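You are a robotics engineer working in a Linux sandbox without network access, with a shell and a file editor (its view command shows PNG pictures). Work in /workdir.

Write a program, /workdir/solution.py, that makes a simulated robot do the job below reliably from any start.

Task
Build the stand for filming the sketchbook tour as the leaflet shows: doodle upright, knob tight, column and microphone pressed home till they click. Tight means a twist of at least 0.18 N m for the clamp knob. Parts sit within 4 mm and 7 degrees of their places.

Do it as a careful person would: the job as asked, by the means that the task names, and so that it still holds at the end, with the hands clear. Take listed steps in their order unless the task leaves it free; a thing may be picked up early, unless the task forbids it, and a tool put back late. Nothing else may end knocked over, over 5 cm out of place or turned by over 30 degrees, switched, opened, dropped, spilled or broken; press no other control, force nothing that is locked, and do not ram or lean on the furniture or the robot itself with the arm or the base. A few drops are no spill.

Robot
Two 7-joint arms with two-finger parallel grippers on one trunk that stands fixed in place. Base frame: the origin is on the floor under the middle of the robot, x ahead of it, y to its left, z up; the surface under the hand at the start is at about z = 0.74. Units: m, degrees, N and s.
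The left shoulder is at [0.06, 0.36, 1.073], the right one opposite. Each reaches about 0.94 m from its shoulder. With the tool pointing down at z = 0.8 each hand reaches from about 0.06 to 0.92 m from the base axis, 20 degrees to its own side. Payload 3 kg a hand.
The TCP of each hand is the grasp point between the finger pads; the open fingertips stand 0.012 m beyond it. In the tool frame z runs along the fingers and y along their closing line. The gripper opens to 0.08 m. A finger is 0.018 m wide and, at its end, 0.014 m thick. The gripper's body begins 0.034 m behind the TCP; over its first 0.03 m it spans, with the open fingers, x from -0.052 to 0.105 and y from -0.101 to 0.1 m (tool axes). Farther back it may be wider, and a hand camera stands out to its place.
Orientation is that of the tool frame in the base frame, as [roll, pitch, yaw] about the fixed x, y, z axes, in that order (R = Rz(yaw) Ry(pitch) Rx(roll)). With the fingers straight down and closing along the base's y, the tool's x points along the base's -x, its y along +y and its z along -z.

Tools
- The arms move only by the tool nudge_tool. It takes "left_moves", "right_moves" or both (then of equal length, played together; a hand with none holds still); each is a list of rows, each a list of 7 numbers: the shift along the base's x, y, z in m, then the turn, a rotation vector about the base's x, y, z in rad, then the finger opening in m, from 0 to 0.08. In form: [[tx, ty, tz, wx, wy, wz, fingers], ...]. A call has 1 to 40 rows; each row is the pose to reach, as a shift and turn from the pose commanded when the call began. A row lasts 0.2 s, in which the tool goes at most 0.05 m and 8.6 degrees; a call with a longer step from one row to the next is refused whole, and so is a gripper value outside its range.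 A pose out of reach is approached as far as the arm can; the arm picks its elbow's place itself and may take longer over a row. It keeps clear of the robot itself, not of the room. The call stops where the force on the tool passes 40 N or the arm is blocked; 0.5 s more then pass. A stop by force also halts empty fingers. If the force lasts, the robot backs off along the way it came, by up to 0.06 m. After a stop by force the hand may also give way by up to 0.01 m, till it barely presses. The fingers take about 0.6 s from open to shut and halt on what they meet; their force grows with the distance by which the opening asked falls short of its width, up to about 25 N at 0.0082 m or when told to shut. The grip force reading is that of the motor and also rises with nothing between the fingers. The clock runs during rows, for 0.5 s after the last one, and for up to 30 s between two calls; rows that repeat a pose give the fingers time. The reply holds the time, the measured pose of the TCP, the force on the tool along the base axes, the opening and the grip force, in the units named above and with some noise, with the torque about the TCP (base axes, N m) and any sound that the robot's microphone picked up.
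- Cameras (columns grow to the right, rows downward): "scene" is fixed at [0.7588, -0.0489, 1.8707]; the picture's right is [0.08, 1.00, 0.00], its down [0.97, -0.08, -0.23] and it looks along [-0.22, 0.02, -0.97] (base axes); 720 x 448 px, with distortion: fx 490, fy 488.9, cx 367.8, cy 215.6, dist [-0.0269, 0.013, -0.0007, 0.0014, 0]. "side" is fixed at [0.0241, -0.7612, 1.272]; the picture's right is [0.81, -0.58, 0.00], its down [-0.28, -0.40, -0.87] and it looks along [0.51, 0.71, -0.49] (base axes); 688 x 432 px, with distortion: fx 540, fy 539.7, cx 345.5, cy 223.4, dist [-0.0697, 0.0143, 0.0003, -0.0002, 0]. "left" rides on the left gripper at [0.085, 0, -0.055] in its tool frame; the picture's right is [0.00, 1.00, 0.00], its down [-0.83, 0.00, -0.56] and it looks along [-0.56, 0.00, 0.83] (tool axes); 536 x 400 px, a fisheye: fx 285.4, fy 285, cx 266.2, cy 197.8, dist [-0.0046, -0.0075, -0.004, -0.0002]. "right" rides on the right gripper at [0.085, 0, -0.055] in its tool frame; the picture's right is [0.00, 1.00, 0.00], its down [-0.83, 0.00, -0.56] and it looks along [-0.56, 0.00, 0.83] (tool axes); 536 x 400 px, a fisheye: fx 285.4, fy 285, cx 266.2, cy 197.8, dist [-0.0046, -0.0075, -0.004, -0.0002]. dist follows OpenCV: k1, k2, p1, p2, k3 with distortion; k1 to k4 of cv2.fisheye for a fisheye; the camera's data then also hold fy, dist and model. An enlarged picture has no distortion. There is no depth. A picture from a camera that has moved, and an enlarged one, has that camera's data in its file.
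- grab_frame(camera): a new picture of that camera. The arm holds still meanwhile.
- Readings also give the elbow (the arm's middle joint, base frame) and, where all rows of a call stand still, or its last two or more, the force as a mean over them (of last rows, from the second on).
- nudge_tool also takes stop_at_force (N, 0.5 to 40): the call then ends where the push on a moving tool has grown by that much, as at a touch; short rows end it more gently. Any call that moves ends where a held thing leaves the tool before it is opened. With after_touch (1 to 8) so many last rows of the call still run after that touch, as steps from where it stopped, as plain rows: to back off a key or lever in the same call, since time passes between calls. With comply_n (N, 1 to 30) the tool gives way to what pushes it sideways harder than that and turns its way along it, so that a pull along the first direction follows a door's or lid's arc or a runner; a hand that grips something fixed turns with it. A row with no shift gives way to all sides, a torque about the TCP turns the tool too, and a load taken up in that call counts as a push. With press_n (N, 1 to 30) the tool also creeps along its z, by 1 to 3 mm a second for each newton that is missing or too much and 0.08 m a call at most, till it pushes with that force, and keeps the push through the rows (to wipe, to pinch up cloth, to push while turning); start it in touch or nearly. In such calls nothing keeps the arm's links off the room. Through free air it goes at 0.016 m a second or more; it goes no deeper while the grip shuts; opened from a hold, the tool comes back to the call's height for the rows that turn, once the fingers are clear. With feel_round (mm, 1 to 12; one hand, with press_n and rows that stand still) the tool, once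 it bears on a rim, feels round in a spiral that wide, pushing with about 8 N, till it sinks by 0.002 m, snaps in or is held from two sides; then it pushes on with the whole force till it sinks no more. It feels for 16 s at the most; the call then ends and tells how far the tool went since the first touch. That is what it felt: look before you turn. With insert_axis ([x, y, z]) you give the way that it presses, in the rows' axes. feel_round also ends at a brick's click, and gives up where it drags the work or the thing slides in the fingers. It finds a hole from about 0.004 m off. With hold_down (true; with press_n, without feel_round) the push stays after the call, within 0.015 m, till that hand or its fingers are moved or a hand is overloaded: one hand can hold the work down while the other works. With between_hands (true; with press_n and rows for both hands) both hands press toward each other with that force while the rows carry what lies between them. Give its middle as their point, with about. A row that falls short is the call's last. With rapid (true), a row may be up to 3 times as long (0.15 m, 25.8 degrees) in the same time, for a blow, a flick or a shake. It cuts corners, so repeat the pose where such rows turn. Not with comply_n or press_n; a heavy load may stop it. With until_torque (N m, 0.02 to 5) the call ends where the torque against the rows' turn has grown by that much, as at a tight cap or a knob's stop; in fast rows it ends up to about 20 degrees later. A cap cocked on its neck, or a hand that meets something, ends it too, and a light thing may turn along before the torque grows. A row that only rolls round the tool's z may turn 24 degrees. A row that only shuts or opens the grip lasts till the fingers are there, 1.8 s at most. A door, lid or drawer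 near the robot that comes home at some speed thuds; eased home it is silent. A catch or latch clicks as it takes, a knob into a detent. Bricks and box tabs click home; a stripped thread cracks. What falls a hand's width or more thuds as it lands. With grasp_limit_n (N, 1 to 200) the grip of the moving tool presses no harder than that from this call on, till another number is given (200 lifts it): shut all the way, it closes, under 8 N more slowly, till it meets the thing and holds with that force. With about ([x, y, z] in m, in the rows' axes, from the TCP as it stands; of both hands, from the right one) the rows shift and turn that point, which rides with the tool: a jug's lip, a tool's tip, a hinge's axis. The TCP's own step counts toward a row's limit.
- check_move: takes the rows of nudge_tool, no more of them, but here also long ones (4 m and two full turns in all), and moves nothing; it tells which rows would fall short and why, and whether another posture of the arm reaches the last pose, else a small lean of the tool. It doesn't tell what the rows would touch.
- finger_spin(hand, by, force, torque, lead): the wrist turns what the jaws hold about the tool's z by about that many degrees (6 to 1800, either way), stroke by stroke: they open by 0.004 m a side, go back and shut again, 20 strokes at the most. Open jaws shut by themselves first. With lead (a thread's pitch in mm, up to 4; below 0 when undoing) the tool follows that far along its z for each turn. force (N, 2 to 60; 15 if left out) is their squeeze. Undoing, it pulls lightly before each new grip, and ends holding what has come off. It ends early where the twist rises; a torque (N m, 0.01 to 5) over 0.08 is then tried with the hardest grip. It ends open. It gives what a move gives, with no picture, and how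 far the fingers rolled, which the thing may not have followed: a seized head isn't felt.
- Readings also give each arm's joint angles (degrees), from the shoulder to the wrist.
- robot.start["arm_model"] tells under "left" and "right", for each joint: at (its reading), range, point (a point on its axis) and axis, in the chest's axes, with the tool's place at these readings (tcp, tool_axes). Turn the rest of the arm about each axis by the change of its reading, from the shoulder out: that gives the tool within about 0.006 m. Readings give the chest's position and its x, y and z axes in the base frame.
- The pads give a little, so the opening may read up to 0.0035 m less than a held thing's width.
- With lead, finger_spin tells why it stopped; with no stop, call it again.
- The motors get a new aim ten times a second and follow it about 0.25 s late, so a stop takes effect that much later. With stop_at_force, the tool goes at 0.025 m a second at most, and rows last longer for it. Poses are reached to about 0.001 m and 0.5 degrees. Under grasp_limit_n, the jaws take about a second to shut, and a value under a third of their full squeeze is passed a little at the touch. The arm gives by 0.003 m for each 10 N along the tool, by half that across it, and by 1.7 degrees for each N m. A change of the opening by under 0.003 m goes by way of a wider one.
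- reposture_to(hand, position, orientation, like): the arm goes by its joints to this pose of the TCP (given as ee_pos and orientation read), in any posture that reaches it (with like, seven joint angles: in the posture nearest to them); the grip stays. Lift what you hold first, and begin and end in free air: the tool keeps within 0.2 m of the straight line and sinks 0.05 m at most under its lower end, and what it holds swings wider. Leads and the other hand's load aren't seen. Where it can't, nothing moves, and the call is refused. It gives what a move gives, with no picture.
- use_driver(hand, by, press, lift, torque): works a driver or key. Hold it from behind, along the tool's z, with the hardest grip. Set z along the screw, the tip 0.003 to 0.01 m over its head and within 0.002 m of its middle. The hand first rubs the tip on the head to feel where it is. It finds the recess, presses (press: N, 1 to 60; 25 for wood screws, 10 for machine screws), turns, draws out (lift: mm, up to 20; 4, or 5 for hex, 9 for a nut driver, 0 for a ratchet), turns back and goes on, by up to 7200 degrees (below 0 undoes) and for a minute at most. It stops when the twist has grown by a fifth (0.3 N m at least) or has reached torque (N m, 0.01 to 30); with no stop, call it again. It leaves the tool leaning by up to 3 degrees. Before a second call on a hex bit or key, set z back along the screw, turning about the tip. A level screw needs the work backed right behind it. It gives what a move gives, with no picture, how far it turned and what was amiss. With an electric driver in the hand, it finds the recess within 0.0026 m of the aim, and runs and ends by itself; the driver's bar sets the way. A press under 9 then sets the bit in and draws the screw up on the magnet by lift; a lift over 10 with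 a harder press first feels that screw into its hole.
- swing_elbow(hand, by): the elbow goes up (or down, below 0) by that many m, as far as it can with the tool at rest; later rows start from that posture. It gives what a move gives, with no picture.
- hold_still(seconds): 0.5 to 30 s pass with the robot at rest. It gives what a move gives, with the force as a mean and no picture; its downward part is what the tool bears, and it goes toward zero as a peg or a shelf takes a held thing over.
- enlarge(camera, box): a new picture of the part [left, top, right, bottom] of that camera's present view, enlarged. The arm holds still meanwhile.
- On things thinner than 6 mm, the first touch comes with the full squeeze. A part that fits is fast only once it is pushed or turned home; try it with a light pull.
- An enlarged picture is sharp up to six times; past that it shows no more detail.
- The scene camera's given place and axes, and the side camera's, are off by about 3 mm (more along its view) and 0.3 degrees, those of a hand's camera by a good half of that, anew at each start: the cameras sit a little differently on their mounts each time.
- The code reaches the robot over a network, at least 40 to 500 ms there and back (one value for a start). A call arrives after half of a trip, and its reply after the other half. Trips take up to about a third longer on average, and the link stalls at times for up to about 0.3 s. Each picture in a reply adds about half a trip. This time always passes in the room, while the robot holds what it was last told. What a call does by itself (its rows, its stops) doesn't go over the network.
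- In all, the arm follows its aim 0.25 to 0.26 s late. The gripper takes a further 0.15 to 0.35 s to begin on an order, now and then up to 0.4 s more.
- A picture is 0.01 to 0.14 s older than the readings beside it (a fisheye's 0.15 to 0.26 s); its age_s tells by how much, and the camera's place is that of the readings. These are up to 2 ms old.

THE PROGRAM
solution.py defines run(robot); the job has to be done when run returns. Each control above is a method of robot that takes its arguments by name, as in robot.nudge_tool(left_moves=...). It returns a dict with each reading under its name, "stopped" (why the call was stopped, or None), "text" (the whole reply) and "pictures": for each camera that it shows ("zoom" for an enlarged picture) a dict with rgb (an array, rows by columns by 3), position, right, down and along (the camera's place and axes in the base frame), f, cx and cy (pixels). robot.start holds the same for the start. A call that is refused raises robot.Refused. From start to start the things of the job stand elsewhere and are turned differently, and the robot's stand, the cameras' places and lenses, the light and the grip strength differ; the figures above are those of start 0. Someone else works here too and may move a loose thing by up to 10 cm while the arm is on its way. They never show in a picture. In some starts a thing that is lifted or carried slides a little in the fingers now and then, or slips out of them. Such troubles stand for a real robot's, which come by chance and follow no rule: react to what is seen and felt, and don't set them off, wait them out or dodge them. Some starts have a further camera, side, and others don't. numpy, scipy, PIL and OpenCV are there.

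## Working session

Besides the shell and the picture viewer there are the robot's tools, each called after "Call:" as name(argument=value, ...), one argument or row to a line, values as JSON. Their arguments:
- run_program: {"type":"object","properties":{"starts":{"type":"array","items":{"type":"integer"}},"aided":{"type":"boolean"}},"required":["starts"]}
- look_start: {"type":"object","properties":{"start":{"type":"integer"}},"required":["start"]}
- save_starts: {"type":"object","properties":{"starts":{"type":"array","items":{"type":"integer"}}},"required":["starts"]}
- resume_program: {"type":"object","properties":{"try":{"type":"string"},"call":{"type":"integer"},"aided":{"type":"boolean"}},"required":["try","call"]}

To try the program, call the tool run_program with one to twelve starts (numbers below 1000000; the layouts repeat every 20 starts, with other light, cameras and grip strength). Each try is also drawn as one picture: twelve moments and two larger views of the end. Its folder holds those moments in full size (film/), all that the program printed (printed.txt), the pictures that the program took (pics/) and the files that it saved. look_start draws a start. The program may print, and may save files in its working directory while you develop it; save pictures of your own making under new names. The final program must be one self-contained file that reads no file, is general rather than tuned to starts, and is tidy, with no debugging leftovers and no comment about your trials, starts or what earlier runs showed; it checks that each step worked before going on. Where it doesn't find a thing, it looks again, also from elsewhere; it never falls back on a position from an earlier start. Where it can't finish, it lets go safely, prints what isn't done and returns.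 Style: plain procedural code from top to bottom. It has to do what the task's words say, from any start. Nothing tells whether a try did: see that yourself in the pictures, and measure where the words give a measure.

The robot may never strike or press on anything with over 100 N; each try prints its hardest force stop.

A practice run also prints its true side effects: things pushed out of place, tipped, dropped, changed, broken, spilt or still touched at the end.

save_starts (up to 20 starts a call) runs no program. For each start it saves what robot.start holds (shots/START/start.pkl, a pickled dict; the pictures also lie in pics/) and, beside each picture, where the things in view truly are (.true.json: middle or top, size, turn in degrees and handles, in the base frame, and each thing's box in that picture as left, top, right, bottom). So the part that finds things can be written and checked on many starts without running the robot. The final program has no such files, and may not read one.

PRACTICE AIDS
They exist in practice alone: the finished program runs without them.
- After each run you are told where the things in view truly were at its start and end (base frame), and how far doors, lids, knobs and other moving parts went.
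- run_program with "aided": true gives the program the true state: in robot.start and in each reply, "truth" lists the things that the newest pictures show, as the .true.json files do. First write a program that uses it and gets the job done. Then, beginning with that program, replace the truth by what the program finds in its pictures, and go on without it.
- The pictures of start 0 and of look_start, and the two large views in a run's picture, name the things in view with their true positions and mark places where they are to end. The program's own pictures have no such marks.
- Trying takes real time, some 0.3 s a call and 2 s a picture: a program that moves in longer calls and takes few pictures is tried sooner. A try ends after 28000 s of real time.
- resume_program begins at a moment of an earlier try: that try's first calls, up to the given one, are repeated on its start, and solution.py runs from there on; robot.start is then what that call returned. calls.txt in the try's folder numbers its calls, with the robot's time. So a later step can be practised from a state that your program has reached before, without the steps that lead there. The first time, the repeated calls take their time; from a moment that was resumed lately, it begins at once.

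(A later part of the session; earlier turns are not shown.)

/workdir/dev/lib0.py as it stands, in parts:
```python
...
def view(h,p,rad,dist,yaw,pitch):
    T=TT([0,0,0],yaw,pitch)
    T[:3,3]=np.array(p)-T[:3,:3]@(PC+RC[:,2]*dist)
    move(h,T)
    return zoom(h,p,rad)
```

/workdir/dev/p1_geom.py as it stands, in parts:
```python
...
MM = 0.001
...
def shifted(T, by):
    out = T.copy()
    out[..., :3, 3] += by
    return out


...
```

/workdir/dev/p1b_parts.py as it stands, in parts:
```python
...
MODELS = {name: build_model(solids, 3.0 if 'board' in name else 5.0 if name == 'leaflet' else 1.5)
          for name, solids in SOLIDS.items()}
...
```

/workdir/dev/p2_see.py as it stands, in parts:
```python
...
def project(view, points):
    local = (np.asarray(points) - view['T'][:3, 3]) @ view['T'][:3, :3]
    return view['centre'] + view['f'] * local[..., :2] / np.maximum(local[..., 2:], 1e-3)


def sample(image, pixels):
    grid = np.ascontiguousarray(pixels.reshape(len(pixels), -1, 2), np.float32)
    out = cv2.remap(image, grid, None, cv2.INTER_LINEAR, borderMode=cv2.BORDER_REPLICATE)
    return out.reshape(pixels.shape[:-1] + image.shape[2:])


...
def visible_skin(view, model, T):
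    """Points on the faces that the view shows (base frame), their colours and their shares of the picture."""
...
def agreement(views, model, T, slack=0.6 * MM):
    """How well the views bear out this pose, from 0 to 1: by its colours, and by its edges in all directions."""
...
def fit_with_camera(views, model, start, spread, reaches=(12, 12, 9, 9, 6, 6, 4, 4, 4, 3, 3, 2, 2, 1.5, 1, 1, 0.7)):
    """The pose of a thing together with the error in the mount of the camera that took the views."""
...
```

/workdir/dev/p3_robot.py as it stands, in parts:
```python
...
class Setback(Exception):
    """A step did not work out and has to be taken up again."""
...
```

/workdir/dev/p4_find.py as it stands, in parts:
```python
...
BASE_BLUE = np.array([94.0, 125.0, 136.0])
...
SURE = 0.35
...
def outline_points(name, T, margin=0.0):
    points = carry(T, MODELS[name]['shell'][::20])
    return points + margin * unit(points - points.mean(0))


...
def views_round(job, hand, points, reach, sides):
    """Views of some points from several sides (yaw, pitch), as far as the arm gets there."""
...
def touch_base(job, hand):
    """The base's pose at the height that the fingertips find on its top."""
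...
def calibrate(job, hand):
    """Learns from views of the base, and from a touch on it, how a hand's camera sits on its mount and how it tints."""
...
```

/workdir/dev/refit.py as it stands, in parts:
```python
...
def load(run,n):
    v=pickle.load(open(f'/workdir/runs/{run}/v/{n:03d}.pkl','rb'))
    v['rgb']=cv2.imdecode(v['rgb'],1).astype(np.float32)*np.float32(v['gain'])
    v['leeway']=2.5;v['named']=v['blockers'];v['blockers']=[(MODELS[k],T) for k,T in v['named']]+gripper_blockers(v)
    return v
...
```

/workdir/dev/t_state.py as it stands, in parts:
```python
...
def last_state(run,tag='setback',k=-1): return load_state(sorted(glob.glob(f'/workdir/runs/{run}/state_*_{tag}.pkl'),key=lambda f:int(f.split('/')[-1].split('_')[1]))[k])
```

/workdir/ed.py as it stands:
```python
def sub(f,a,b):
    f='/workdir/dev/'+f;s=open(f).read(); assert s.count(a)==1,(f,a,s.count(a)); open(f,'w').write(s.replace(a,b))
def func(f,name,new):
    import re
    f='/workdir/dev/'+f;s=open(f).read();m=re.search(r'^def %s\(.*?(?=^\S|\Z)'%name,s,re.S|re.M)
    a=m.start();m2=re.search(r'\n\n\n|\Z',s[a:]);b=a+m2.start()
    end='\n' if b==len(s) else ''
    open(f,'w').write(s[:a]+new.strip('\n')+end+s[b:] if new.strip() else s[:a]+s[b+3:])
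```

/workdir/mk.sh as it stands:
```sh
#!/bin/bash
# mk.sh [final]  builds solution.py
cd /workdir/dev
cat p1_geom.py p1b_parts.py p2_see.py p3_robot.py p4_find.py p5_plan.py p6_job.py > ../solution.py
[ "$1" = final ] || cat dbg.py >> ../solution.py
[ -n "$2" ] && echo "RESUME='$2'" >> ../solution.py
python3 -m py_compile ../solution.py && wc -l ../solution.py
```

View /tmp/m.png

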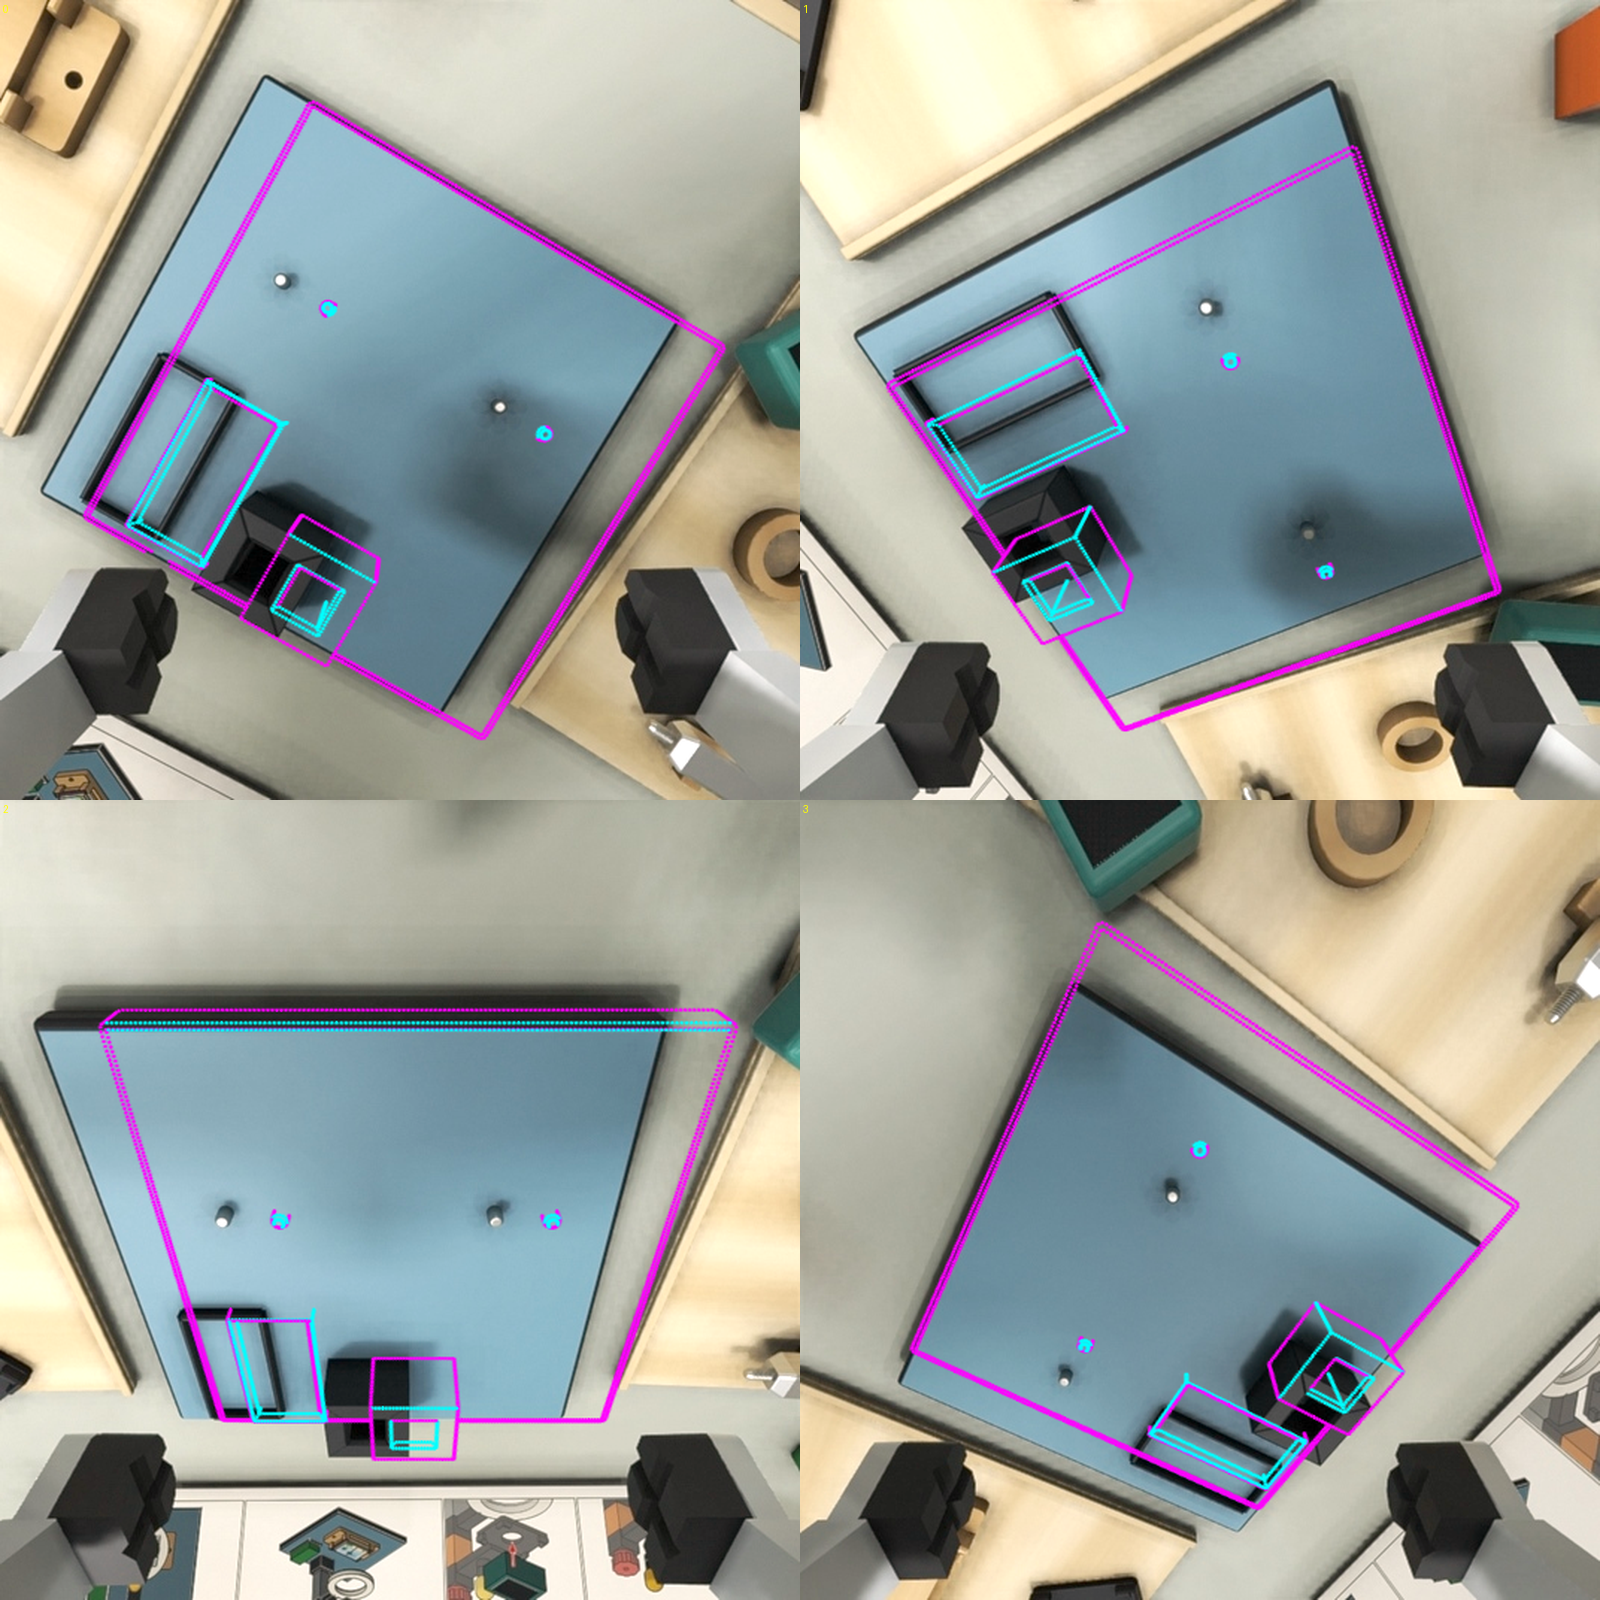

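```bash
cd /workdir; cat dev/p3_robot.py
```

```text
# ---------------------------------------------------------------- the arms

HANDS = {'left': 1, 'right': -1}
DOWN = np.diag([-1.0, 1.0, -1.0, 1.0])
WIDE = 0.08
HOVER = 0.075
LIFT = 0.03
# Middles of balls that make up the forearm, from the wrist: back toward the elbow, and to the side on which it bulges.
FOREARM = np.array([(0, 0), (70, 0), (140, 0), (210, 0), (280, 0), (0, 40), (0, 80), (60, 75), (120, 65), (180, 40)]) * MM


class Setback(Exception):
    """A step did not work out and has to be taken up again."""


class NoWay(Setback):
    """No clear way to a pose was found."""


def call(job, control, **arguments):
    try:
        reply = getattr(job.robot, control)(**arguments)
    except job.robot.Refused as refusal:
        raise Setback('the robot refused a call: %s' % refusal)
    job.readings.update(reply)
    job.sounds += ' %s' % reply.get('heard', '')
    return reply


def tool(job, hand):
    T = np.eye(4)
    T[:3, :3] = Rotation.from_euler('xyz', job.readings[hand + '_orientation'], degrees=True).as_matrix()
    T[:3, 3] = job.readings[hand + '_ee_pos']
    return T


def tool_pose(place, yaw, lean=(0, 0)):
    """The tool pointing down, turned by a yaw and then leant by a level rotation vector (degrees)."""
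    return pose(place, (lean[0], lean[1], 0)) @ pose(turn=(0, 0, yaw)) @ DOWN


def lean_of(T):
    return np.degrees(np.arccos(np.clip(-T[2, 2], -1, 1)))


def heading(hand, T):
    return np.degrees(np.arctan2(T[1, 3] - 0.36 * HANDS[hand], T[0, 3] - 0.06))


def unfold(hand, T):
    """Place, yaw and lean of a tool pose as six numbers, the yaw counted within the wrist's range."""
    lean = unit(np.cross(T[:3, 2], UP)) * lean_of(T)
    upright = pose(turn=-lean) @ T @ DOWN
    middle = heading(hand, T) - 45 * HANDS[hand]
    yaw = middle + (np.degrees(np.arctan2(upright[1, 0], upright[0, 0])) - middle + 180) % 360 - 180
    return np.array([*T[:3, 3], yaw, *lean[:2]])


def backed(T, by):
    return shifted(T, -by * T[:3, 2])


def joint_frames(arm, angles):
    """Points and axes of the joints and the pose of the tool at these joint angles (rad), in the base frame."""
    T, points, axes = arm['chest'], [], []
    for point, axis, turn in zip(arm['point'], arm['axis'], angles - arm['at']):
        points.append(T[:3, :3] @ point + T[:3, 3])
        axes.append(T[:3, :3] @ axis)
        hinge = np.eye(4)
        hinge[:3, :3] = cv2.Rodrigues(axis * turn)[0]
        hinge[:3, 3] = point - hinge[:3, :3] @ point
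        T = T @ hinge
    return np.array(points), np.array(axes), T @ arm['tool']


def joint_angles(job, hand):
    return np.radians(job.readings[hand + '_joint angles'])


def joint_step(arm, angles, T, limits, pull=0.0):
    """The joint angles after the least step toward a tool pose, and how far off the tool was before."""
    points, axes, now = joint_frames(arm, angles)
    error = np.concatenate([T[:3, 3] - now[:3, 3], 0.3 * turn_between(now, T)])
    slope, free = np.vstack([np.cross(axes, now[:3, 3] - points).T, 0.3 * axes.T]), np.ones(7, bool)
    for _ in range(2):
        slope, pull = slope * free, pull * free
        step = pull + slope.T @ np.linalg.solve(slope @ slope.T + 1e-4 * np.eye(6), error - slope @ pull)
        free = np.where(step < 0, angles > limits[0], angles < limits[1])
        if free.all():
            break
    return np.clip(angles + step / max(1, abs(step).max() / 0.5), *limits), np.linalg.norm(error)


def posture(job, hand, T):
    """Joint angles (rad) with the elbow up that come nearest to a tool pose, and whether they reach it with ease."""
    arm = job.arms[hand]
    easy = np.radians([-HANDS[hand] * heading(hand, T), 20, 0, 100, 0, 60,
                       HANDS[hand] * (unfold(hand, T)[3] - heading(hand, T))])
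    angles = easy
    for count in range(20):
        pull = (easy - angles) * [0.1, 0, 0.2, 0, 0.1, 0, 0] * (count < 6)
        angles, off = joint_step(arm, angles, T, arm['easy'], pull)
        if count > 6 and off < 0.5 * MM:
            return angles, abs(angles[2]) < np.radians(30)
    return angles, False


def read_arm(start, hand):
    model = start['arm_model'][hand]
    chest, end = pose(start['chest position']), pose(model['tcp'])
    chest[:3, :3], end[:3, :3] = np.transpose(start['chest axes']), np.transpose(model['tool_axes'])
    easy = np.transpose(model['range']) + [[8], [-8]]
    easy[0, 3] = 34
    return dict(chest=chest, tool=end, point=np.array(model['point']), axis=unit(np.array(model['axis'])),
                at=np.radians(model['at']), range=np.radians(model['range']).T, easy=np.radians(easy))


def between(hand, start, end, step, turn):
    """Tool poses from start to end, at most a step (m) and a turn (degrees) apart."""
    a, b = unfold(hand, start), unfold(hand, end)
    count = max(distance(start, end) / step, (abs(b[3] - a[3]) + 0.7 * np.linalg.norm(b[4:] - a[4:])) / turn,
                np.linalg.norm(b[4:] - a[4:]) / turn)
    return [tool_pose(c[:3], c[3], c[4:]) for c in np.linspace(a, b, int(count) + 2)[1:]]


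def along(hand, stops, step, turn):
    return [T for a, b in zip(stops, stops[1:]) for T in between(hand, a, b, step, turn)]


def rows_through(job, hand, poses):
    now, last, rows = tool(job, hand), np.zeros(3), []
    for T in poses:
        turn = turn_between(now, T)
        last = turn - 2 * np.pi * unit(turn) if np.linalg.norm(turn - last) > np.pi else turn
        rows.append([*map(float, T[:3, 3] - now[:3, 3]), *map(float, last), float(job.opening[hand])])
    return rows


def check_held(job):
    """Notes it if the held part has left the fingers."""
    held = job.held
    if held and job.readings[held.hand + '_opening'] < held.width - 7 * MM:
        job.held = None
        job.last_seen[held.name] = carry(tool(job, held.hand) @ held.grip, MODELS[held.name]['middle'])
        raise Setback('the %s slipped out of the fingers' % held.name)


def play(job, hand, poses, **options):
    """Takes the tool through poses, one for each row. Tells why it was stopped, if it was."""
    while poses:
        now = tool(job, hand)
        count = next((k for k, T in enumerate(poses) if k == 40 or degrees_between(now, T) > 165), len(poses))
        reply = call(job, 'nudge_tool', **{hand + '_moves': rows_through(job, hand, poses[:count])}, **options)
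        check_held(job)
        if reply['stopped']:
            return reply['stopped']
        poses = poses[count:]
    return None


def arrived(job, hand, end, shift, angle):
    return distance(tool(job, hand), end) < shift and degrees_between(tool(job, hand), end) < angle


def move(job, hand, *ends):
    """Moves through free air by way of some poses."""
    for way in (ends, ends[-1:]):
        poses = along(hand, [tool(job, hand), *way], 0.03 if job.held else 0.04, 7)
        stopped = play(job, hand, poses + poses[-1:] * 2)
        if stopped:
            raise Setback('the %s arm was stopped: %s' % (hand, stopped))
        if arrived(job, hand, ends[-1], 6 * MM, 2):
            return
    raise Setback('the %s arm fell short' % hand)


def feel(job, hand, end, force=6, step=4 * MM):
    """Moves finely until the tool is at a pose or touches something. Tells whether it touched."""
    poses = between(hand, tool(job, hand), end, step, 2)
    return play(job, hand, poses + poses[-1:], stop_at_force=force, comply_n=30) is not None


def settle(job, hand, end):
    """Goes to a pose close by as exactly as the arm can."""
    for _ in range(3):
        if feel(job, hand, end):
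            raise Setback('the %s hand met something' % hand)
        if arrived(job, hand, end, 0.6 * MM, 0.5):
            break


def set_fingers(job, hand, opening):
    job.opening[hand] = opening
    call(job, 'nudge_tool', **{hand + '_moves': rows_through(job, hand, [tool(job, hand)] * 3)})


# ---------------------------------------------------------------- keeping clear

def gripper_boxes(opening):
    """Middles and half sizes of boxes round the gripper, in the tool frame; those behind the fingers with room to spare."""
    half = opening / MM / 2
    spans = [(-25, 25, -105, 105, -50, -31), (-33, 33, -105, 105, -112, -50), (-55, -25, -19, 19, -85, -39),
             (72, 113, -19, 19, -86, -44), (52, 75, -10, 10, -92, -62), (30, 52, -10, 10, -102, -72),
             (-48, 48, -48, 48, -175, -105), (-92, -45, -36, 36, -160, -108)]
    for x, inner, outer, low, high in [(8.8, 0, 14.5, -5, 12.3), (10, 4, 20, -14, -5), (10.5, 7, 26, -34, -14)]:
        spans += [(-x, x, half + inner, half + outer, low, high), (-x, x, -half - outer, -half - inner, low, high)]
    spans = np.array(spans).reshape(-1, 3, 2) * MM
    return spans.mean(2), (spans[..., 1] - spans[..., 0]) / 2


def box_gap(T, middles, halves, points, floor=-np.inf, far=25 * MM):
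    """The least gap between boxes that ride on a pose and some points or a floor, up to a far one."""
    centres, extents = carry(T, middles), halves @ abs(T[:3, :3]).T
    low, high = (centres - extents).min(0), (centres + extents).max(0)
    gap = min(far, low[2] - floor)
    near = points[points[:, 2] > low[2] - far]
    near = carry(inverse(T), near[((near > low - far) & (near < high + far)).all(1)]).T
    if near.size:
        x, y, z = (abs(near[k] - middles[:, k, None]) - halves[:, k, None] for k in range(3))
        gap = min(gap, np.maximum(np.maximum(x, y), z).min())
    return gap


def hand_gap(job, T, opening, points):
    return box_gap(T, *gripper_boxes(opening), points, job.table)


def part_gap(job, name, T, points):
    return box_gap(T, MODELS[name]['middle'][None], MODELS[name]['half'][None], points, job.table)


def arm_gap(job, hand, angles, points):
    """The least gap between wrist or forearm and some points or the table."""
    joints, axes, T = joint_frames(job.arms[hand], angles)
    forearm = joints[5] + HANDS[hand] * FOREARM @ [axes[4], -axes[5]]
    balls = np.concatenate([forearm, np.linspace(backed(T, 0.207)[:3, 3], joints[5], 2, endpoint=False)])
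    near = points[points[:, 2] > balls[:, 2].min() - 0.09]
    return np.linalg.norm(near[:, None] - balls, axis=2).min(initial=balls[:, 2].min() - job.table) - 0.055


def arm_fits(job, hand, T, *clouds):
    """Whether the arm reaches a tool pose with ease and is clear of some clouds of points there."""
    angles, reached = posture(job, hand, T)
    return reached and all(arm_gap(job, hand, angles, points) > 22 * MM for points in clouds)


def arm_follows(job, hand, stops, points, with_ease):
    """Whether the arm stays clear of some points as the tool goes by way of some poses.

    With ease, it also must not run into the ends of its joints or turn its wrist over."""
    arm, angles = job.arms[hand], joint_angles(job, hand)
    room = min(15 * MM if with_ease else 7 * MM, arm_gap(job, hand, angles, points) - 2 * MM)
    for T in along(hand, [tool(job, hand), *stops], 0.04, 8):
        for _ in range(3):
            angles, off = joint_step(arm, angles, T, arm['range'])
        if arm_gap(job, hand, angles, points) < room or with_ease and off > 2 * MM:
            return False
    return not with_ease or abs(angles - posture(job, hand, stops[-1])[0])[4] < np.pi / 2


def obstacles(job, without=()):
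    clouds = [carry(T, MODELS[name]['shell']) for name, T in job.where.items() if name not in without]
    return np.concatenate(clouds + [job.clutter])


def way_gap(job, T, opening, points):
    gap = hand_gap(job, T, opening, points)
    return min(gap, part_gap(job, job.held.name, T @ job.held.grip, points)) if job.held else gap


def ways_out(T):
    """Poses close by, through which a tool pose can be left or come to."""
    steps = [(far * np.cos(angle), far * np.sin(angle), 0) for far in (0.04, 0.09) for angle in np.radians(range(0, 360, 45))]
    return [T, backed(T, 0.07)] + [shifted(backed(T, by), step) for by in (0, 0.04) for step in steps]


def low_routes(start, end):
    """Ways that stay low for their first part."""
    across, over = (end - start)[:3, 3] * [1, 1, 0], shifted(end, 0.03 * UP)
    for share, rise in product((0.5, 0.35), (0.015, 0.05, 0.085)):
        low = shifted(start, rise * UP)
        yield [low, shifted(low, share * across), shifted(over, 0.8 * (share - 1) * across), over, end]


def routes(job, hand, end, clear):
    """Ways to a tool pose, from straight to high, drawn in and upright. A part is not raised high near the table's edge."""
    start = tool(job, hand)
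    if job.held and end[2, 3] > start[2, 3] + 0.1 and (job.table_top @ (*start[:2, 3], 1)).max() > -0.13:
        yield from low_routes(start, end)
    yield [end]
    for open_above in (False, True):
        firsts, lasts = ([*islice((T for T in ways_out(stop) if not open_above or clear([stop, T, shifted(T, 0.16 * UP)])), 2)]
                         for stop in (start, end))
        for last, first in product(lasts, firsts):
            inward = [(0.45, 0.3 * HANDS[hand]) - T[:2, 3] for T in (first, last)]
            for pull, rise in sorted(product((0, 0.07, 0.15, 0.3), (0, 0.04, 0.08, 0.13, 0.2)), key=sum):
                height = max(first[2, 3], last[2, 3]) + rise
                high = [shifted(T, (*unit(way) * min(pull, np.linalg.norm(way)), height - T[2, 3]))
                        for T, way in zip((first, last), inward)]
                upright = [tool_pose(T[:3, 3], unfold(hand, T)[3]) for T in high]
                for over in [high] + [upright] * int(rise > 0.1 and max(map(lean_of, high)) > 20):
                    stops = [start, first, *over, last, end]
                    yield [b for a, b in zip(stops, stops[1:]) if not np.allclose(a, b)]


def travel(job, hand, end, then=()):
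    """Takes the hand, with what it holds, to a pose by a way that is clear and in reach.

    The arm also has to be clear at the poses to which it is then to go."""
    for other in HANDS:
        if other != hand:
            park(job, other)
    job.parked.discard(hand)
    go_round(job, hand, end, then)


def clear_routes(job, hand, end, then=()):
    """The routes to a pose that keep off all things: the roomy ones first, then the tight ones."""
    start, points = tool(job, hand), obstacles(job)
    opening = max(job.opening[hand], job.readings[hand + '_opening'])
    gaps = [(way_gap(job, T, opening, points) - MM, T) for T in (start, end)]
    for room, growth, with_ease in [(20 * MM, 0.25, True), (20 * MM, 0.25, False), (7 * MM, 0.05, False), (2 * MM, 0, False)]:
        def clear(stops):
            return all(way_gap(job, T, opening, points) >= min(room, *(gap + growth * distance(T, stop) for gap, stop in gaps))
                       for T in along(hand, stops, 0.015, 8))

        for route in routes(job, hand, end, clear):
            if clear([start] + route) and arm_follows(job, hand, [*route, *then], points, with_ease):
                yield route


def go_round(job, hand, end, then=()):
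    """Goes to a pose by a clear route. An arm that has wound itself up too far for that is unwound, high up."""
    for attempt in range(2):
        if attempt:
            unwind(job, hand)
        route = next((route for route in islice(clear_routes(job, hand, end, then), 12) if in_reach(job, hand, route)), None)
        if route:
            move(job, hand, *route)
            if arm_follows(job, hand, then, obstacles(job), False):
                return
    raise NoWay('there is no clear way for the %s arm' % hand)


def in_reach(job, hand, route):
    poses = along(hand, [tool(job, hand)] + route, 0.02, 10)
    poses = poses[::-1 - len(poses) // 20][::-1]
    reply = call(job, 'check_move', **{hand + '_moves': rows_through(job, hand, poses)})
    return 'fall short' not in reply['text']


def reset_posture(job, hand, end):
    """Goes to a pose by the joints, with the elbow up."""
    orientation = Rotation.from_matrix(end[:3, :3]).as_euler('xyz', degrees=True)
    call(job, 'reposture_to', hand=hand, position=end[:3, 3].tolist(), orientation=orientation.tolist(),
         like=np.degrees(posture(job, hand, end)[0]).tolist())
    check_held(job)


def stiff_wrist_route(job, hand, place):
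    """Tool poses on the way to a place that need no turn of the wrist's joints."""
    arm, angles, route = job.arms[hand], joint_angles(job, hand), []
    correction = tool(job, hand) @ inverse(joint_frames(arm, angles)[2])
    for _ in range(12):
        points, axes, T = joint_frames(arm, angles)
        slope = np.cross(axes, T[:3, 3] - points)[:4].T
        angles[:4] += np.linalg.pinv(slope, 0.05) @ (place - tool(job, hand)[:3, 3]) / 12
        route.append(correction @ joint_frames(arm, angles)[2])
    return route


def unwind(job, hand):
    """Takes the hand high over the table, if need be with a stiff wrist, and gives the arm its plain posture there."""
    high, start, points = tool_pose((0.45, 0.25 * HANDS[hand], 1.12), -45 * HANDS[hand]), tool(job, hand), obstacles(job)
    route = next((route for route in islice(clear_routes(job, hand, high), 6) if in_reach(job, hand, route)), [])
    room = min(10 * MM, way_gap(job, start, job.opening[hand], points) - MM)
    for aside in [(0, 0), (-0.1, 0), (0, 0.1 * HANDS[hand]), (0, -0.1 * HANDS[hand])]:
        stiff = stiff_wrist_route(job, hand, (*(start[:2, 3] + aside), 1.12))
        if not route and all(way_gap(job, T, job.opening[hand], points) > room for T in stiff):
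            route = stiff
    play(job, hand, along(hand, [start] + route, 0.02, 7), stop_at_force=10)
    if tool(job, hand)[2, 3] > 1.05:
        reset_posture(job, hand, high)


def parking(hand):
    return tool_pose((0.27, 0.62 * HANDS[hand], 1.1), 30 * HANDS[hand])


def park(job, hand):
    """Takes a hand out of the way of the other one, and leaves the arm in its plain posture."""
    if hand not in job.parked:
        end = parking(hand)
        go_round(job, hand, end)
        job.parked.add(hand)
        off = np.degrees(joint_angles(job, hand) - posture(job, hand, end)[0])
        if abs(off).max() > 45 or off[2] > 12:
            reset_posture(job, hand, end)
```

```bash
cd /workdir; cp -r dev /tmp/dev_bak_7; PYTHONPATH=. python3 - <<'E'
from ed import *
func('p4_find.py','calibrate','''def calibrate(job, hand):
    """Learns from views of the base, and from a touch on it, how a hand's camera sits on its mount and how it tints."""
    model, base = MODELS['base'], job.where['base']
    views = list(views_round(job, hand, outline_points('base', base), 0.24, [(30, -30), (65, -12), (0, 5), (-60, -10)]))
    if len(views) > 2:
        skin, colours, _ = visible_skin(views[0], model, base)
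        gain = BASE_BLUE / np.median(sample(views[0]['rgb'], project(views[0], skin[colours == 'blue'])), axis=0)
        views = [dict(view, rgb=view['rgb'] * np.float32(gain), slopes={}) for view in views]
        for x, y in product((0, 0.016, -0.016), repeat=2):
            T, mount = fit_with_camera(views, model, shifted(base, (x, y, 0)), (20, 20, 10, 0.01, 0.01, 5))
            scores = [agreement([dict(view, T=view['T'] @ mount)], model, T) for view in views]
            if min(scores) > SURE and np.mean(scores) > 0.55:
                job.where['base'] = T
                T, mount = fit_with_camera(views, model, touch_base(job, hand), (20, 20, 0.01, 0.01, 0.01, 5))
                job.where['base'], job.table = T, T[2, 3]
                job.mount[hand], job.gain[hand] = job.mount[hand] @ mount, job.gain[hand] * gain
                return
    raise Setback('the %s camera does not make out the base' % hand)
''')
E
cat > /tmp/cal2.py <<'E'
exec(open('/workdir/dev/t_state.py').read())
import time
run=sys.argv[1];job=last_state(run,'setback',0)
ns=[int(n) for n in sys.argv[2:]]
views=[load(run,n) for n in ns];model,base=MODELS['base'],job.where['base']
skin, colours, _ = visible_skin(views[0], model, base)
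gain = BASE_BLUE / np.median(sample(views[0]['rgb'], project(views[0], skin[colours == 'blue'])), axis=0)
views = [dict(view, rgb=view['rgb'] * np.float32(gain), slopes={}) for view in views]
def tr(start):
    T, mount = fit_with_camera(views, model, start, (20, 20, 10, 0.01, 0.01, 5))
    return T,[agreement([dict(view, T=view['T'] @ mount)], model, T) for view in views]
for x,y in product((0,.016,-.016),repeat=2):
    t=time.time();T,s=tr(shifted(base,(x,y,0)));print(x,y,T[:3,3]/MM,np.round(s,2),round(time.time()-t,2))
    if min(s)>.5: good=T
print('basin')
for x in range(-20,21,5):
    print(' '.join('%.2f'%np.mean(tr(shifted(good,(x*MM,y*MM,0)))[1]) for y in range(-20,21,5)))
E
OMP_NUM_THREADS=1 python3 /tmp/cal2.py 026_start72 18 21 24 27; cat dev/p6_job.py
```

```text
0 0 [660.2  71.5 741.5] [0.17 0.17 0.12 0.12] 0.63
0 0.016 [660.64  80.7  741.57] [0.17 0.12 0.12 0.15] 0.59
0 -0.016 [660.48  49.99 741.52] [0.75 0.73 0.62 0.72] 0.59
0.016 0 [660.22  72.53 741.54] [0.16 0.17 0.13 0.12] 0.68
0.016 0.016 [660.65  80.57 741.53] [0.17 0.13 0.12 0.15] 0.66
0.016 -0.016 [660.48  49.99 741.52] [0.75 0.73 0.62 0.72] 0.58
-0.016 0 [644.11  59.61 742.38] [0.06 0.02 0.08 0.27] 0.58
-0.016 0.016 [650.97  85.53 728.46] [0.1  0.1  0.08 0.1 ] 0.58
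-0.016 -0.016 [653.03  50.01 741.3 ] [0.3  0.27 0.41 0.29] 0.58
basin
0.16 0.18 0.54 0.70 0.70 0.70 0.63 0.13 0.14
0.17 0.18 0.71 0.71 0.71 0.71 0.71 0.17 0.13
0.17 0.17 0.71 0.71 0.71 0.71 0.71 0.17 0.13
0.19 0.19 0.71 0.71 0.71 0.71 0.71 0.15 0.15
0.19 0.19 0.71 0.71 0.71 0.71 0.71 0.15 0.15
0.19 0.18 0.71 0.71 0.71 0.71 0.71 0.15 0.15
0.19 0.21 0.71 0.71 0.71 0.71 0.71 0.13 0.15
0.15 0.22 0.71 0.71 0.71 0.71 0.71 0.13 0.15
0.27 0.27 0.12 0.12 0.09 0.09 0.12 0.07 0.04


# ---------------------------------------------------------------- picking up

def replan(job, plan):
    """The plan brought up to date with what has been seen since; None if it no longer makes sense."""
    goals = [seat(job, plan.name) if plan.onto_stand else plan.goal]
    fresh = plan_move(job, plan.name, goals, plan.onto_stand, plan)
    if fresh and fresh.cost < plan.cost + 4:
        if plan.onto_stand or alike(plan.name, fresh.start, plan.start, 15 * MM, 8):
            return fresh
    return None


def side_look(job, plan):
    """A view of a part from beside the way that the hand will take to it."""
    start = tool(job, plan.hand)[:3, 3]
    beside = [plan.pick @ pose((x, y, -z)) for z in (0.11, 0.15) for x, y in [(0, 0.08), (0, -0.08), (0.06, 0), (-0.05, 0)]]
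    beside[:2] = sorted(beside[:2], key=lambda T: np.linalg.norm(T[:3, 3] - start))
    view = view_from(job, plan.hand, beside + [backed(plan.pick, 0.11)],
                     outline_points(plan.name, job.where[plan.name], 45 * MM))
    if view is None:
        job.shunned.append(sign_of(plan.hand, plan.pick))
        raise Setback('there is no room to look at the %s' % plan.name)
    return view


def approach(job, plan):
    """Takes the hand close over a part, measuring it from two sides. Gives the final plan, or None if a new one is due."""
    name, hand = plan.name, plan.hand
    views = [side_look(job, plan)]
    for _ in range(3):
        if not recognise(job, views, name):
            raise Setback('the %s is not where it was' % name)
        if len(views) == 1:
            refresh_neighbours(job, views[0], name)
        plan = replan(job, plan)
        if plan is None:
            if len(views) == 1 and not look_closer(job, name):
                raise Setback('the %s is not where it was' % name)
            return None
        job.opening[hand] = plan.opening
        if len(views) > 1 and arrived(job, hand, backed(plan.pick, HOVER), 12 * MM, 10):
            return plan
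        travel(job, hand, backed(plan.pick, HOVER), [plan.pick])
        views.append(hand_view(job, hand, outline_points(name, job.where[name], 10 * MM)))
    return None


def pick_up(job, plan):
    """Shuts the fingers on a part that the hand is close over, and sees whether it lines up with them or stays as it lay."""
    name, hand = plan.name, plan.hand
    set_fingers(job, hand, plan.opening)
    settle(job, hand, backed(plan.pick, HOVER - 0.025))
    if feel(job, hand, plan.pick) and not arrived(job, hand, plan.pick, 2 * MM, 2):
        job.shunned.append(sign_of(hand, plan.pick))
        raise Setback('the fingers met something on their way to the %s' % name)
    view = hand_view(job, hand, outline_points(name, job.where[name], 6 * MM))
    score, lay = best_fit([view], name, [job.where[name]], (2, 2, 1, 1, 1, 3), FINE)
    if score < 0.8 * SURE:
        raise Setback('the %s is no longer between the fingers' % name)
    set_fingers(job, hand, 0)
    if abs(job.readings[hand + '_opening'] - plan.width + MM) > 3.5 * MM:
        job.shunned.append(sign_of(hand, plan.pick))
        raise Setback('the fingers did not close on the %s' % name)
    now = tool(job, hand)
    off = inverse(now) @ plan.pick
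    plan.grip = pose(off[:3, 3] * [1, 0, 1], np.degrees(turn_between(np.eye(4), off)) * [0, 1, 0]) @ plan.grip
    job.held = plan
    del job.where[name]
    view, score, found = measure_grip(job, (1, 0.6, 0.3, 0.5, 1, 0.5))
    if degrees_between(found, nearest_twin(name, lay, found)) > 2:
        askew_score, askew = best_fit([view], name, [nearest_twin(name, lay, found)], (1, 2, 0.5, 3, 1, 3), FINE, now[:3, :3])
        if askew_score > score + 0.08:
            score, found = askew_score, askew
    if score > SURE:
        plan.grip = inverse(now) @ found


def depth_in_seat(job):
    """How far the held part has gone into or onto what it is to sit on; None if it is not over its place."""
    name = job.held.name
    if SEATS[name][0] in job.fitted:
        x, y, z = (inverse(seat(job, name)) @ tool(job, job.held.hand) @ job.held.grip)[:3, 3]
        if np.hypot(x, y) < 8 * MM:
            return SEATS[name][2] * MM - z
    return None


def lift(job, rise):
    """Raises the held part straight up, and at least clear of its place if it is there."""
    hand, depth = job.held.hand, depth_in_seat(job)
    if depth is not None:
        rise = max(rise, depth + 15 * MM)
    if rise > MM and feel(job, hand, shifted(tool(job, hand), rise * UP), 12):
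        name = job.held.name
        let_go(job)
        raise Setback('the %s does not come free' % name)


# ---------------------------------------------------------------- putting down

def bring(job, goal, height):
    """The tool pose that holds the part so high over a pose."""
    return shifted(goal, height * UP) @ inverse(job.held.grip)


def height_over(job, goal):
    return (tool(job, job.held.hand) @ job.held.grip)[2, 3] - goal[2, 3]


def let_go(job):
    """Opens the fingers a little and draws them back."""
    held, job.held = job.held, None
    job.where[held.name] = tool(job, held.hand) @ held.grip
    set_fingers(job, held.hand, min(WIDE, held.width + 7 * MM))
    if feel(job, held.hand, backed(tool(job, held.hand), 0.04)):
        raise Setback('the fingers caught on the %s' % held.name)


def hover_over(job, goal, height):
    """Carries the held part to so high over a pose. Tells whether it is then seen to be there."""
    for _ in range(3):
        travel(job, job.held.hand, bring(job, goal, height), [bring(job, goal, job.held.fall)])
        if check_grip(job) and arrived(job, job.held.hand, bring(job, goal, height), 8 * MM, 5):
            return True
    return False


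def put_down(job, goal):
    """Sets the held part down on the table or a board."""
    hover_over(job, goal, 0.05)
    if not feel(job, job.held.hand, bring(job, goal, 0.02), 4):
        feel(job, job.held.hand, bring(job, goal, -8 * MM), 3, 2 * MM)
    let_go(job)


def put_aside(job):
    """Sets the held part down on a free spot that suits the grip it is in, or else just as it is held."""
    held = job.held
    as_held = tuple(np.degrees(turn_between(np.eye(4), tool(job, held.hand) @ held.grip)))
    for turn in turns_to_rest_in(held.name) + [as_held]:
        goals = [T for place in free_places(job, held.name, turn, 0, HANDS[held.hand]) for T in twins(held.name, place)]
        for fall in (0, 3 * MM, 8 * MM, 20 * MM) if goals else ():
            places, near = shifted(np.array(goals), fall * UP) @ inverse(held.grip), surroundings(job, held.name, goals)
            best = cheapest(strain(job, held.hand, places),
                            lambda k: rate_place(job, held.hand, places[k], held.width, *near, 0.03), 22)[1]
            if best is not None:
                return put_down(job, shifted(goals[best], fall * UP))
    raise Setback('there is no room to put the %s down' % held.name)


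# ---------------------------------------------------------------- fitting

CLICKING = ('column', 'microphone')
FASTENED = CLICKING + ('knob',)
TIGHT = 0.3
PITCH = 1.0
PLAY = {'book': 1.2, 'rest': 1.8, 'knob': 1.8, 'microphone': 1.8}


def refit_parent(job, hand, name):
    """Measures what a part is to sit on, with the hand that brings it; where that is hidden, the base.

    A view that grazes the table cannot tell farther from higher, and is believed only across its line of sight."""
    parent, _, entry = SEATS[name]
    reach = max(0.04, MODELS[name]['radius']) if parent != 'base' else 0.09
    looks = [(parent, carry(seat(job, name), entry * MM * UP + reach * AROUND), SURE),
             ('base', outline_points('base', job.where['base']), 0.25)]
    for thing, points, enough in looks:
        view, start = hand_view(job, hand, points), job.where[thing]
        sight = unit(points.mean(0) - view['T'][:3, 3])
        grazing = max(0, 1 - 2 * sight[2] ** 2)
        axes = pose(turn=(0, 0, np.degrees(np.arctan2(sight[1], sight[0]))))[:3, :3]
        rest = 0.15 + 2 * grazing, 0.02, 0.02
        score, T = best_fit([view], thing, [start], (0.4 - 0.35 * grazing, 0.4, *rest, 0.02), FINE, axes)
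        moved_score, moved = best_fit([view], thing, [start], (4 * (1.01 - grazing) ** 3, 4, *rest, 2), axes=axes)
        if moved_score > max(score + 0.08, 0.42):
            score, T = moved_score, moved
        if score > enough:
            T[2, 3] = start[2, 3]
            if thing == 'column':
                T = shifted(start, T[:3, 3] - start[:3, 3])
            if thing in ('base', 'column') or distance(start, T) > 2.5 * MM:
                return move_stand(job, T @ inverse(start) @ job.where['base'])
            job.where[thing] = T
            return
    raise Setback('the stand is not where it was')


def press(job, force, rows, **options):
    """Pushes the held part straight down with a force."""
    hand = job.held.hand
    play(job, hand, [tool(job, hand)] * rows, press_n=force, insert_axis=[0, 0, -1], **options)


def clicked(job):
    return job.held.name in CLICKING and ('snap' in job.sounds or 'click' in job.sounds)


def lower(job, goal, until):
    """Lowers the held part by touch while it yields. Tells whether it got down to a height, or clicked."""
    hand = job.held.hand
    for _ in range(5):
        before = height_over(job, goal)
        feel(job, hand, shifted(tool(job, hand), (job.held.fall - before - 2 * MM) * UP), 7, 4 * MM if before > 0.04 else 2 * MM)
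        if height_over(job, goal) < until or clicked(job):
            return True
        if before - height_over(job, goal) < 0.5 * MM:
            break
    return False


def slip_in(job, goal, until):
    """Lowers the held part into its place. Where it meets a rim, it is lifted a little and tried to each side."""
    name, hand = job.held.name, job.held.hand
    step = PLAY.get(name, 2.5) * MM
    offsets = [far * step * np.array([np.cos(a), np.sin(a), 0])
               for far, first in [(1, 0), (1.8, 30)] for a in np.radians(first + np.array([0, 180, 60, 240, 120, 300]))]
    for offset in offsets + [np.zeros(3)]:
        if lower(job, goal, until):
            return True
        height = height_over(job, goal)
        if height < (SEATS[name][2] - 16) * MM:
            break
        feel(job, hand, shifted(tool(job, hand), 2.5 * MM * UP), 12)
        feel(job, hand, bring(job, shifted(goal, offset), height + 2.5 * MM))
    press(job, 10, 10, feel_round=2)
    return height_over(job, goal) < until or lower(job, goal, until)


def click_home(job, goal, force):
    """Presses the held part down. Tells whether it clicked, or else bears a hard press just at its depth."""
    if not slip_in(job, goal, 4.5 * MM):
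        return False
    for push in (force, 30):
        press(job, push, 8)
        if clicked(job) or abs(height_over(job, goal)) > 1.5 * MM:
            return clicked(job)
    return True


def screw_tight(job, goal):
    """Sets the knob on the thread and turns it until the twist is well over what counts as tight.

    A knob that binds while it still stands high is taken off again."""
    if not slip_in(job, goal, 8.7 * MM):
        return False
    hand = job.held.hand
    for _ in range(5):
        reply = call(job, 'finger_spin', hand=hand, by=1440, force=20, torque=TIGHT, lead=PITCH)
        if 'torque asked for' in str(reply['stopped']):
            if height_over(job, goal) < 4.5 * MM:
                return True
            call(job, 'finger_spin', hand=hand, by=-1440, force=40, lead=-PITCH)
            break
    let_go(job)
    raise Setback('the knob does not come tight')


def in_place(job, name):
    """Whether a part is on its seat; the ring light and the arm sag on the column until they are clamped."""
    T, goal = job.where[name], seat(job, name)
    off = nearest_twin(name, T, goal)[:3, 3] - goal[:3, 3]
    angle = degrees_between(T, goal) if name == 'book' else misfit(name, T, goal)[1]
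    if name in SLEEVES:
        return np.linalg.norm(off[:2]) < 5 * MM and abs(off[2]) < 4 * MM and angle < 13
    return np.linalg.norm(off) < 3.5 * MM and angle < 5.5


def sits_well(job, hand, name):
    """Whether a part that was let go is seen in its place. It is noted where it is."""
    goal, released = seat(job, name), job.where[name]
    points = outline_points(name, goal, 10 * MM)
    starts = [goal @ pose((0, 0, 0.2 * MM * sag), (0, -sag, 0)) for sag in ((0, 2.5, 5, 8) if name in SAGGING else (0,))]
    views = [hand_view(job, hand, points)]
    score, job.where[name] = best_fit(views, name, starts, (2, 2, 2, 2, 2, 5), FINE)
    if score < 0.5 or not in_place(job, name):
        views += views_round(job, hand, points, 0.17, [(-50, 0), (50, 0)])
        score, job.where[name] = best_fit(views, name, starts + [released, shifted(goal, 6 * MM * UP)], (4, 4, 4, 6, 6, 8))
    if score > SURE and not in_place(job, name):
        measure_stand(job, hand)
    return score > SURE and in_place(job, name)


def note_fitted(job, name):
    """Counts a part as one with the stand. Tightening the knob straightens what sagged."""
    job.fitted.append(name)
    for part in job.fitted[1:]:
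        if part not in SAGGING or 'knob' in job.fitted:
            job.where[part] = seat(job, part)


def go_home(job, goal, attempt):
    """Takes the held part the last bit of its way. Tells whether it got there."""
    name, job.sounds = job.held.name, ''
    if name in CLICKING:
        return click_home(job, goal, 15 + 7 * attempt)
    if name == 'knob':
        return screw_tight(job, goal)
    return slip_in(job, goal, job.held.fall + (6 if name in SLEEVES else 2 + attempt) * MM)


def put_in_place(job):
    """Carries the held part to its place, gets it home, lets go and checks it."""
    name, hand = job.held.name, job.held.hand
    entry = SEATS[name][2] * MM
    started = name in FASTENED and (depth_in_seat(job) or 0) > 2 * MM
    for attempt in range(3):
        if attempt or not started:
            lift(job, 0 if attempt else LIFT)
            if not hover_over(job, seat(job, name), entry + 15 * MM):
                raise Setback('the %s has shifted too far in the fingers' % name)
            refit_parent(job, hand, name)
            settle(job, hand, bring(job, seat(job, name), entry + 4 * MM))
        if go_home(job, seat(job, name), attempt):
            break
    else:
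        raise Setback('the %s does not go home' % name)
    fast = name == 'knob' or clicked(job)
    let_go(job)
    if not fast and not sits_well(job, hand, name):
        job.last_seen[name] = middle_of(name, seat(job, name))
        raise Setback('the %s does not sit in its place' % name)
    note_fitted(job, name)
    if name == 'knob':
        park(job, hand)


def move_part(job, plan):
    """Takes a part where a plan says, unless a closer look calls for a new plan."""
    if plan.onto_stand and plan.name == 'column':
        measure_stand(job, plan.hand)
    plan = approach(job, plan)
    if plan:
        pick_up(job, plan)
        if plan.onto_stand:
            return put_in_place(job)
        lift(job, LIFT)
        put_down(job, plan.goal)
        job.cleared.append(plan.name)


def free_hands(job):
    """Puts down what is held and draws the fingers back from whatever they are near."""
    if job.held:
        lift(job, 0)
        put_aside(job)
    for hand in HANDS:
        if hand not in job.parked:
            if job.opening[hand] == 0:
                set_fingers(job, hand, min(WIDE, job.readings[hand + '_opening'] + 8 * MM))
            if hand_gap(job, tool(job, hand), WIDE, obstacles(job)) < 20 * MM:
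                feel(job, hand, backed(tool(job, hand), 0.06), 8)


def fit_part(job, name):
    """Gets one part into its place, taking stock and starting afresh after each setback.

    Where a setback comes again, the tool poses of that plan count for less from then on."""
    doubtful, setbacks = name if name in job.last_seen or name not in job.where else None, []
    for _ in range(20):
        plan = None
        try:
            if doubtful:
                free_hands(job)
                take_stock(job)
                if not find_again(job, doubtful):
                    raise Setback('the %s is nowhere to be seen' % doubtful)
                doubtful = None
            if name not in FASTENED and in_place(job, name):
                return note_fitted(job, name)
            plan = plan_next(job, name)
            move_part(job, plan)
        except Setback as setback:
            print('Setback:', setback)
            doubtful = doubtful or (plan.name if plan else name)
            if plan and str(setback) in setbacks:
                job.shunned += [sign_of(plan.hand, T) for T in (plan.pick, plan.place)]
            setbacks.append(str(setback))
        if name in job.fitted:
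            return
        if job.lost.count(doubtful) > 1:
            break
    raise Setback('the %s could not be fitted' % name)


# ---------------------------------------------------------------- the job

def begin(job):
    """Takes both hands out of the scene camera's way and finds the things."""
    for _ in range(5):
        try:
            for hand in HANDS:
                if hand not in job.parked:
                    move(job, hand, shifted(tool(job, hand), (-0.05, 0, 1.1 - tool(job, hand)[2, 3])))
                    park(job, hand)
            return survey(job)
        except Setback as setback:
            print('Setback:', setback)
    raise Setback('the things on the table are not to be made out')


def look_over(job):
    """Looks at the finished stand from two sides. Parts that are not seen in their places count as not fitted."""
    hand = nearer_hand(job.where['base'][:3, 3])
    measure_stand(job, hand)
    points = np.concatenate([outline_points(name, job.where[name]) for name in PARTS])
    views = list(views_round(job, hand, points, 0.26, [(-70, 15), (70, 15)]))
    for name in ('battery', 'book', 'microphone', 'camera'):
        model, goal = MODELS[name], seat(job, name)
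        if any(unblocked(view, model, goal, model['skin']).mean() > 0.15 for view in views):
            score, job.where[name] = best_fit(views, name, [goal], (1.5, 1.5, 1.5, 1.5, 1.5, 3), FINE)
            if score < 0.2 or not in_place(job, name):
                job.fitted.remove(name)
                job.last_seen[name] = middle_of(name, goal)


def build(job):
    """Fits all parts in the leaflet's order, and once more any that the last look does not find in place."""
    for inspected in (False, True):
        for name in PARTS:
            if name not in job.fitted:
                fit_part(job, name)
        if not inspected:
            look_over(job)


def withdraw(job):
    """Sets down whatever is held and takes both hands clear."""
    for _ in range(3):
        try:
            free_hands(job)
            for hand in HANDS:
                park(job, hand)
            return
        except Setback as setback:
            print('Setback:', setback)


def run(robot):
    job = SimpleNamespace(robot=robot, readings=dict(robot.start), sounds='', table=0.74, table_top=None, where={},
                          last_seen={}, fitted=['base'], cleared=[], held=None, clutter=np.zeros((0, 3)), parked=set(),
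                          shunned=[], lost=[], arms={hand: read_arm(robot.start, hand) for hand in HANDS},
                          opening={hand: WIDE for hand in HANDS}, gain={hand: np.ones(3) for hand in HANDS},
                          mount={camera: np.eye(4) for camera in ('left', 'right', 'scene')})
    try:
        begin(job)
        build(job)
    except Setback as setback:
        print('Giving up:', setback)
    withdraw(job)
    missing = [name for name in PARTS if name not in job.fitted]
    print('Not fitted: ' + ', '.join(missing) if missing else 'The stand is built.')
```

```bash
cd /workdir; ./mk.sh; df -h /workdir | tail -1; du -sh runs
```

```text
2423 ../solution.py
/dev/vda        252G  7.1G   75G   9% /
5.3G	runs
```

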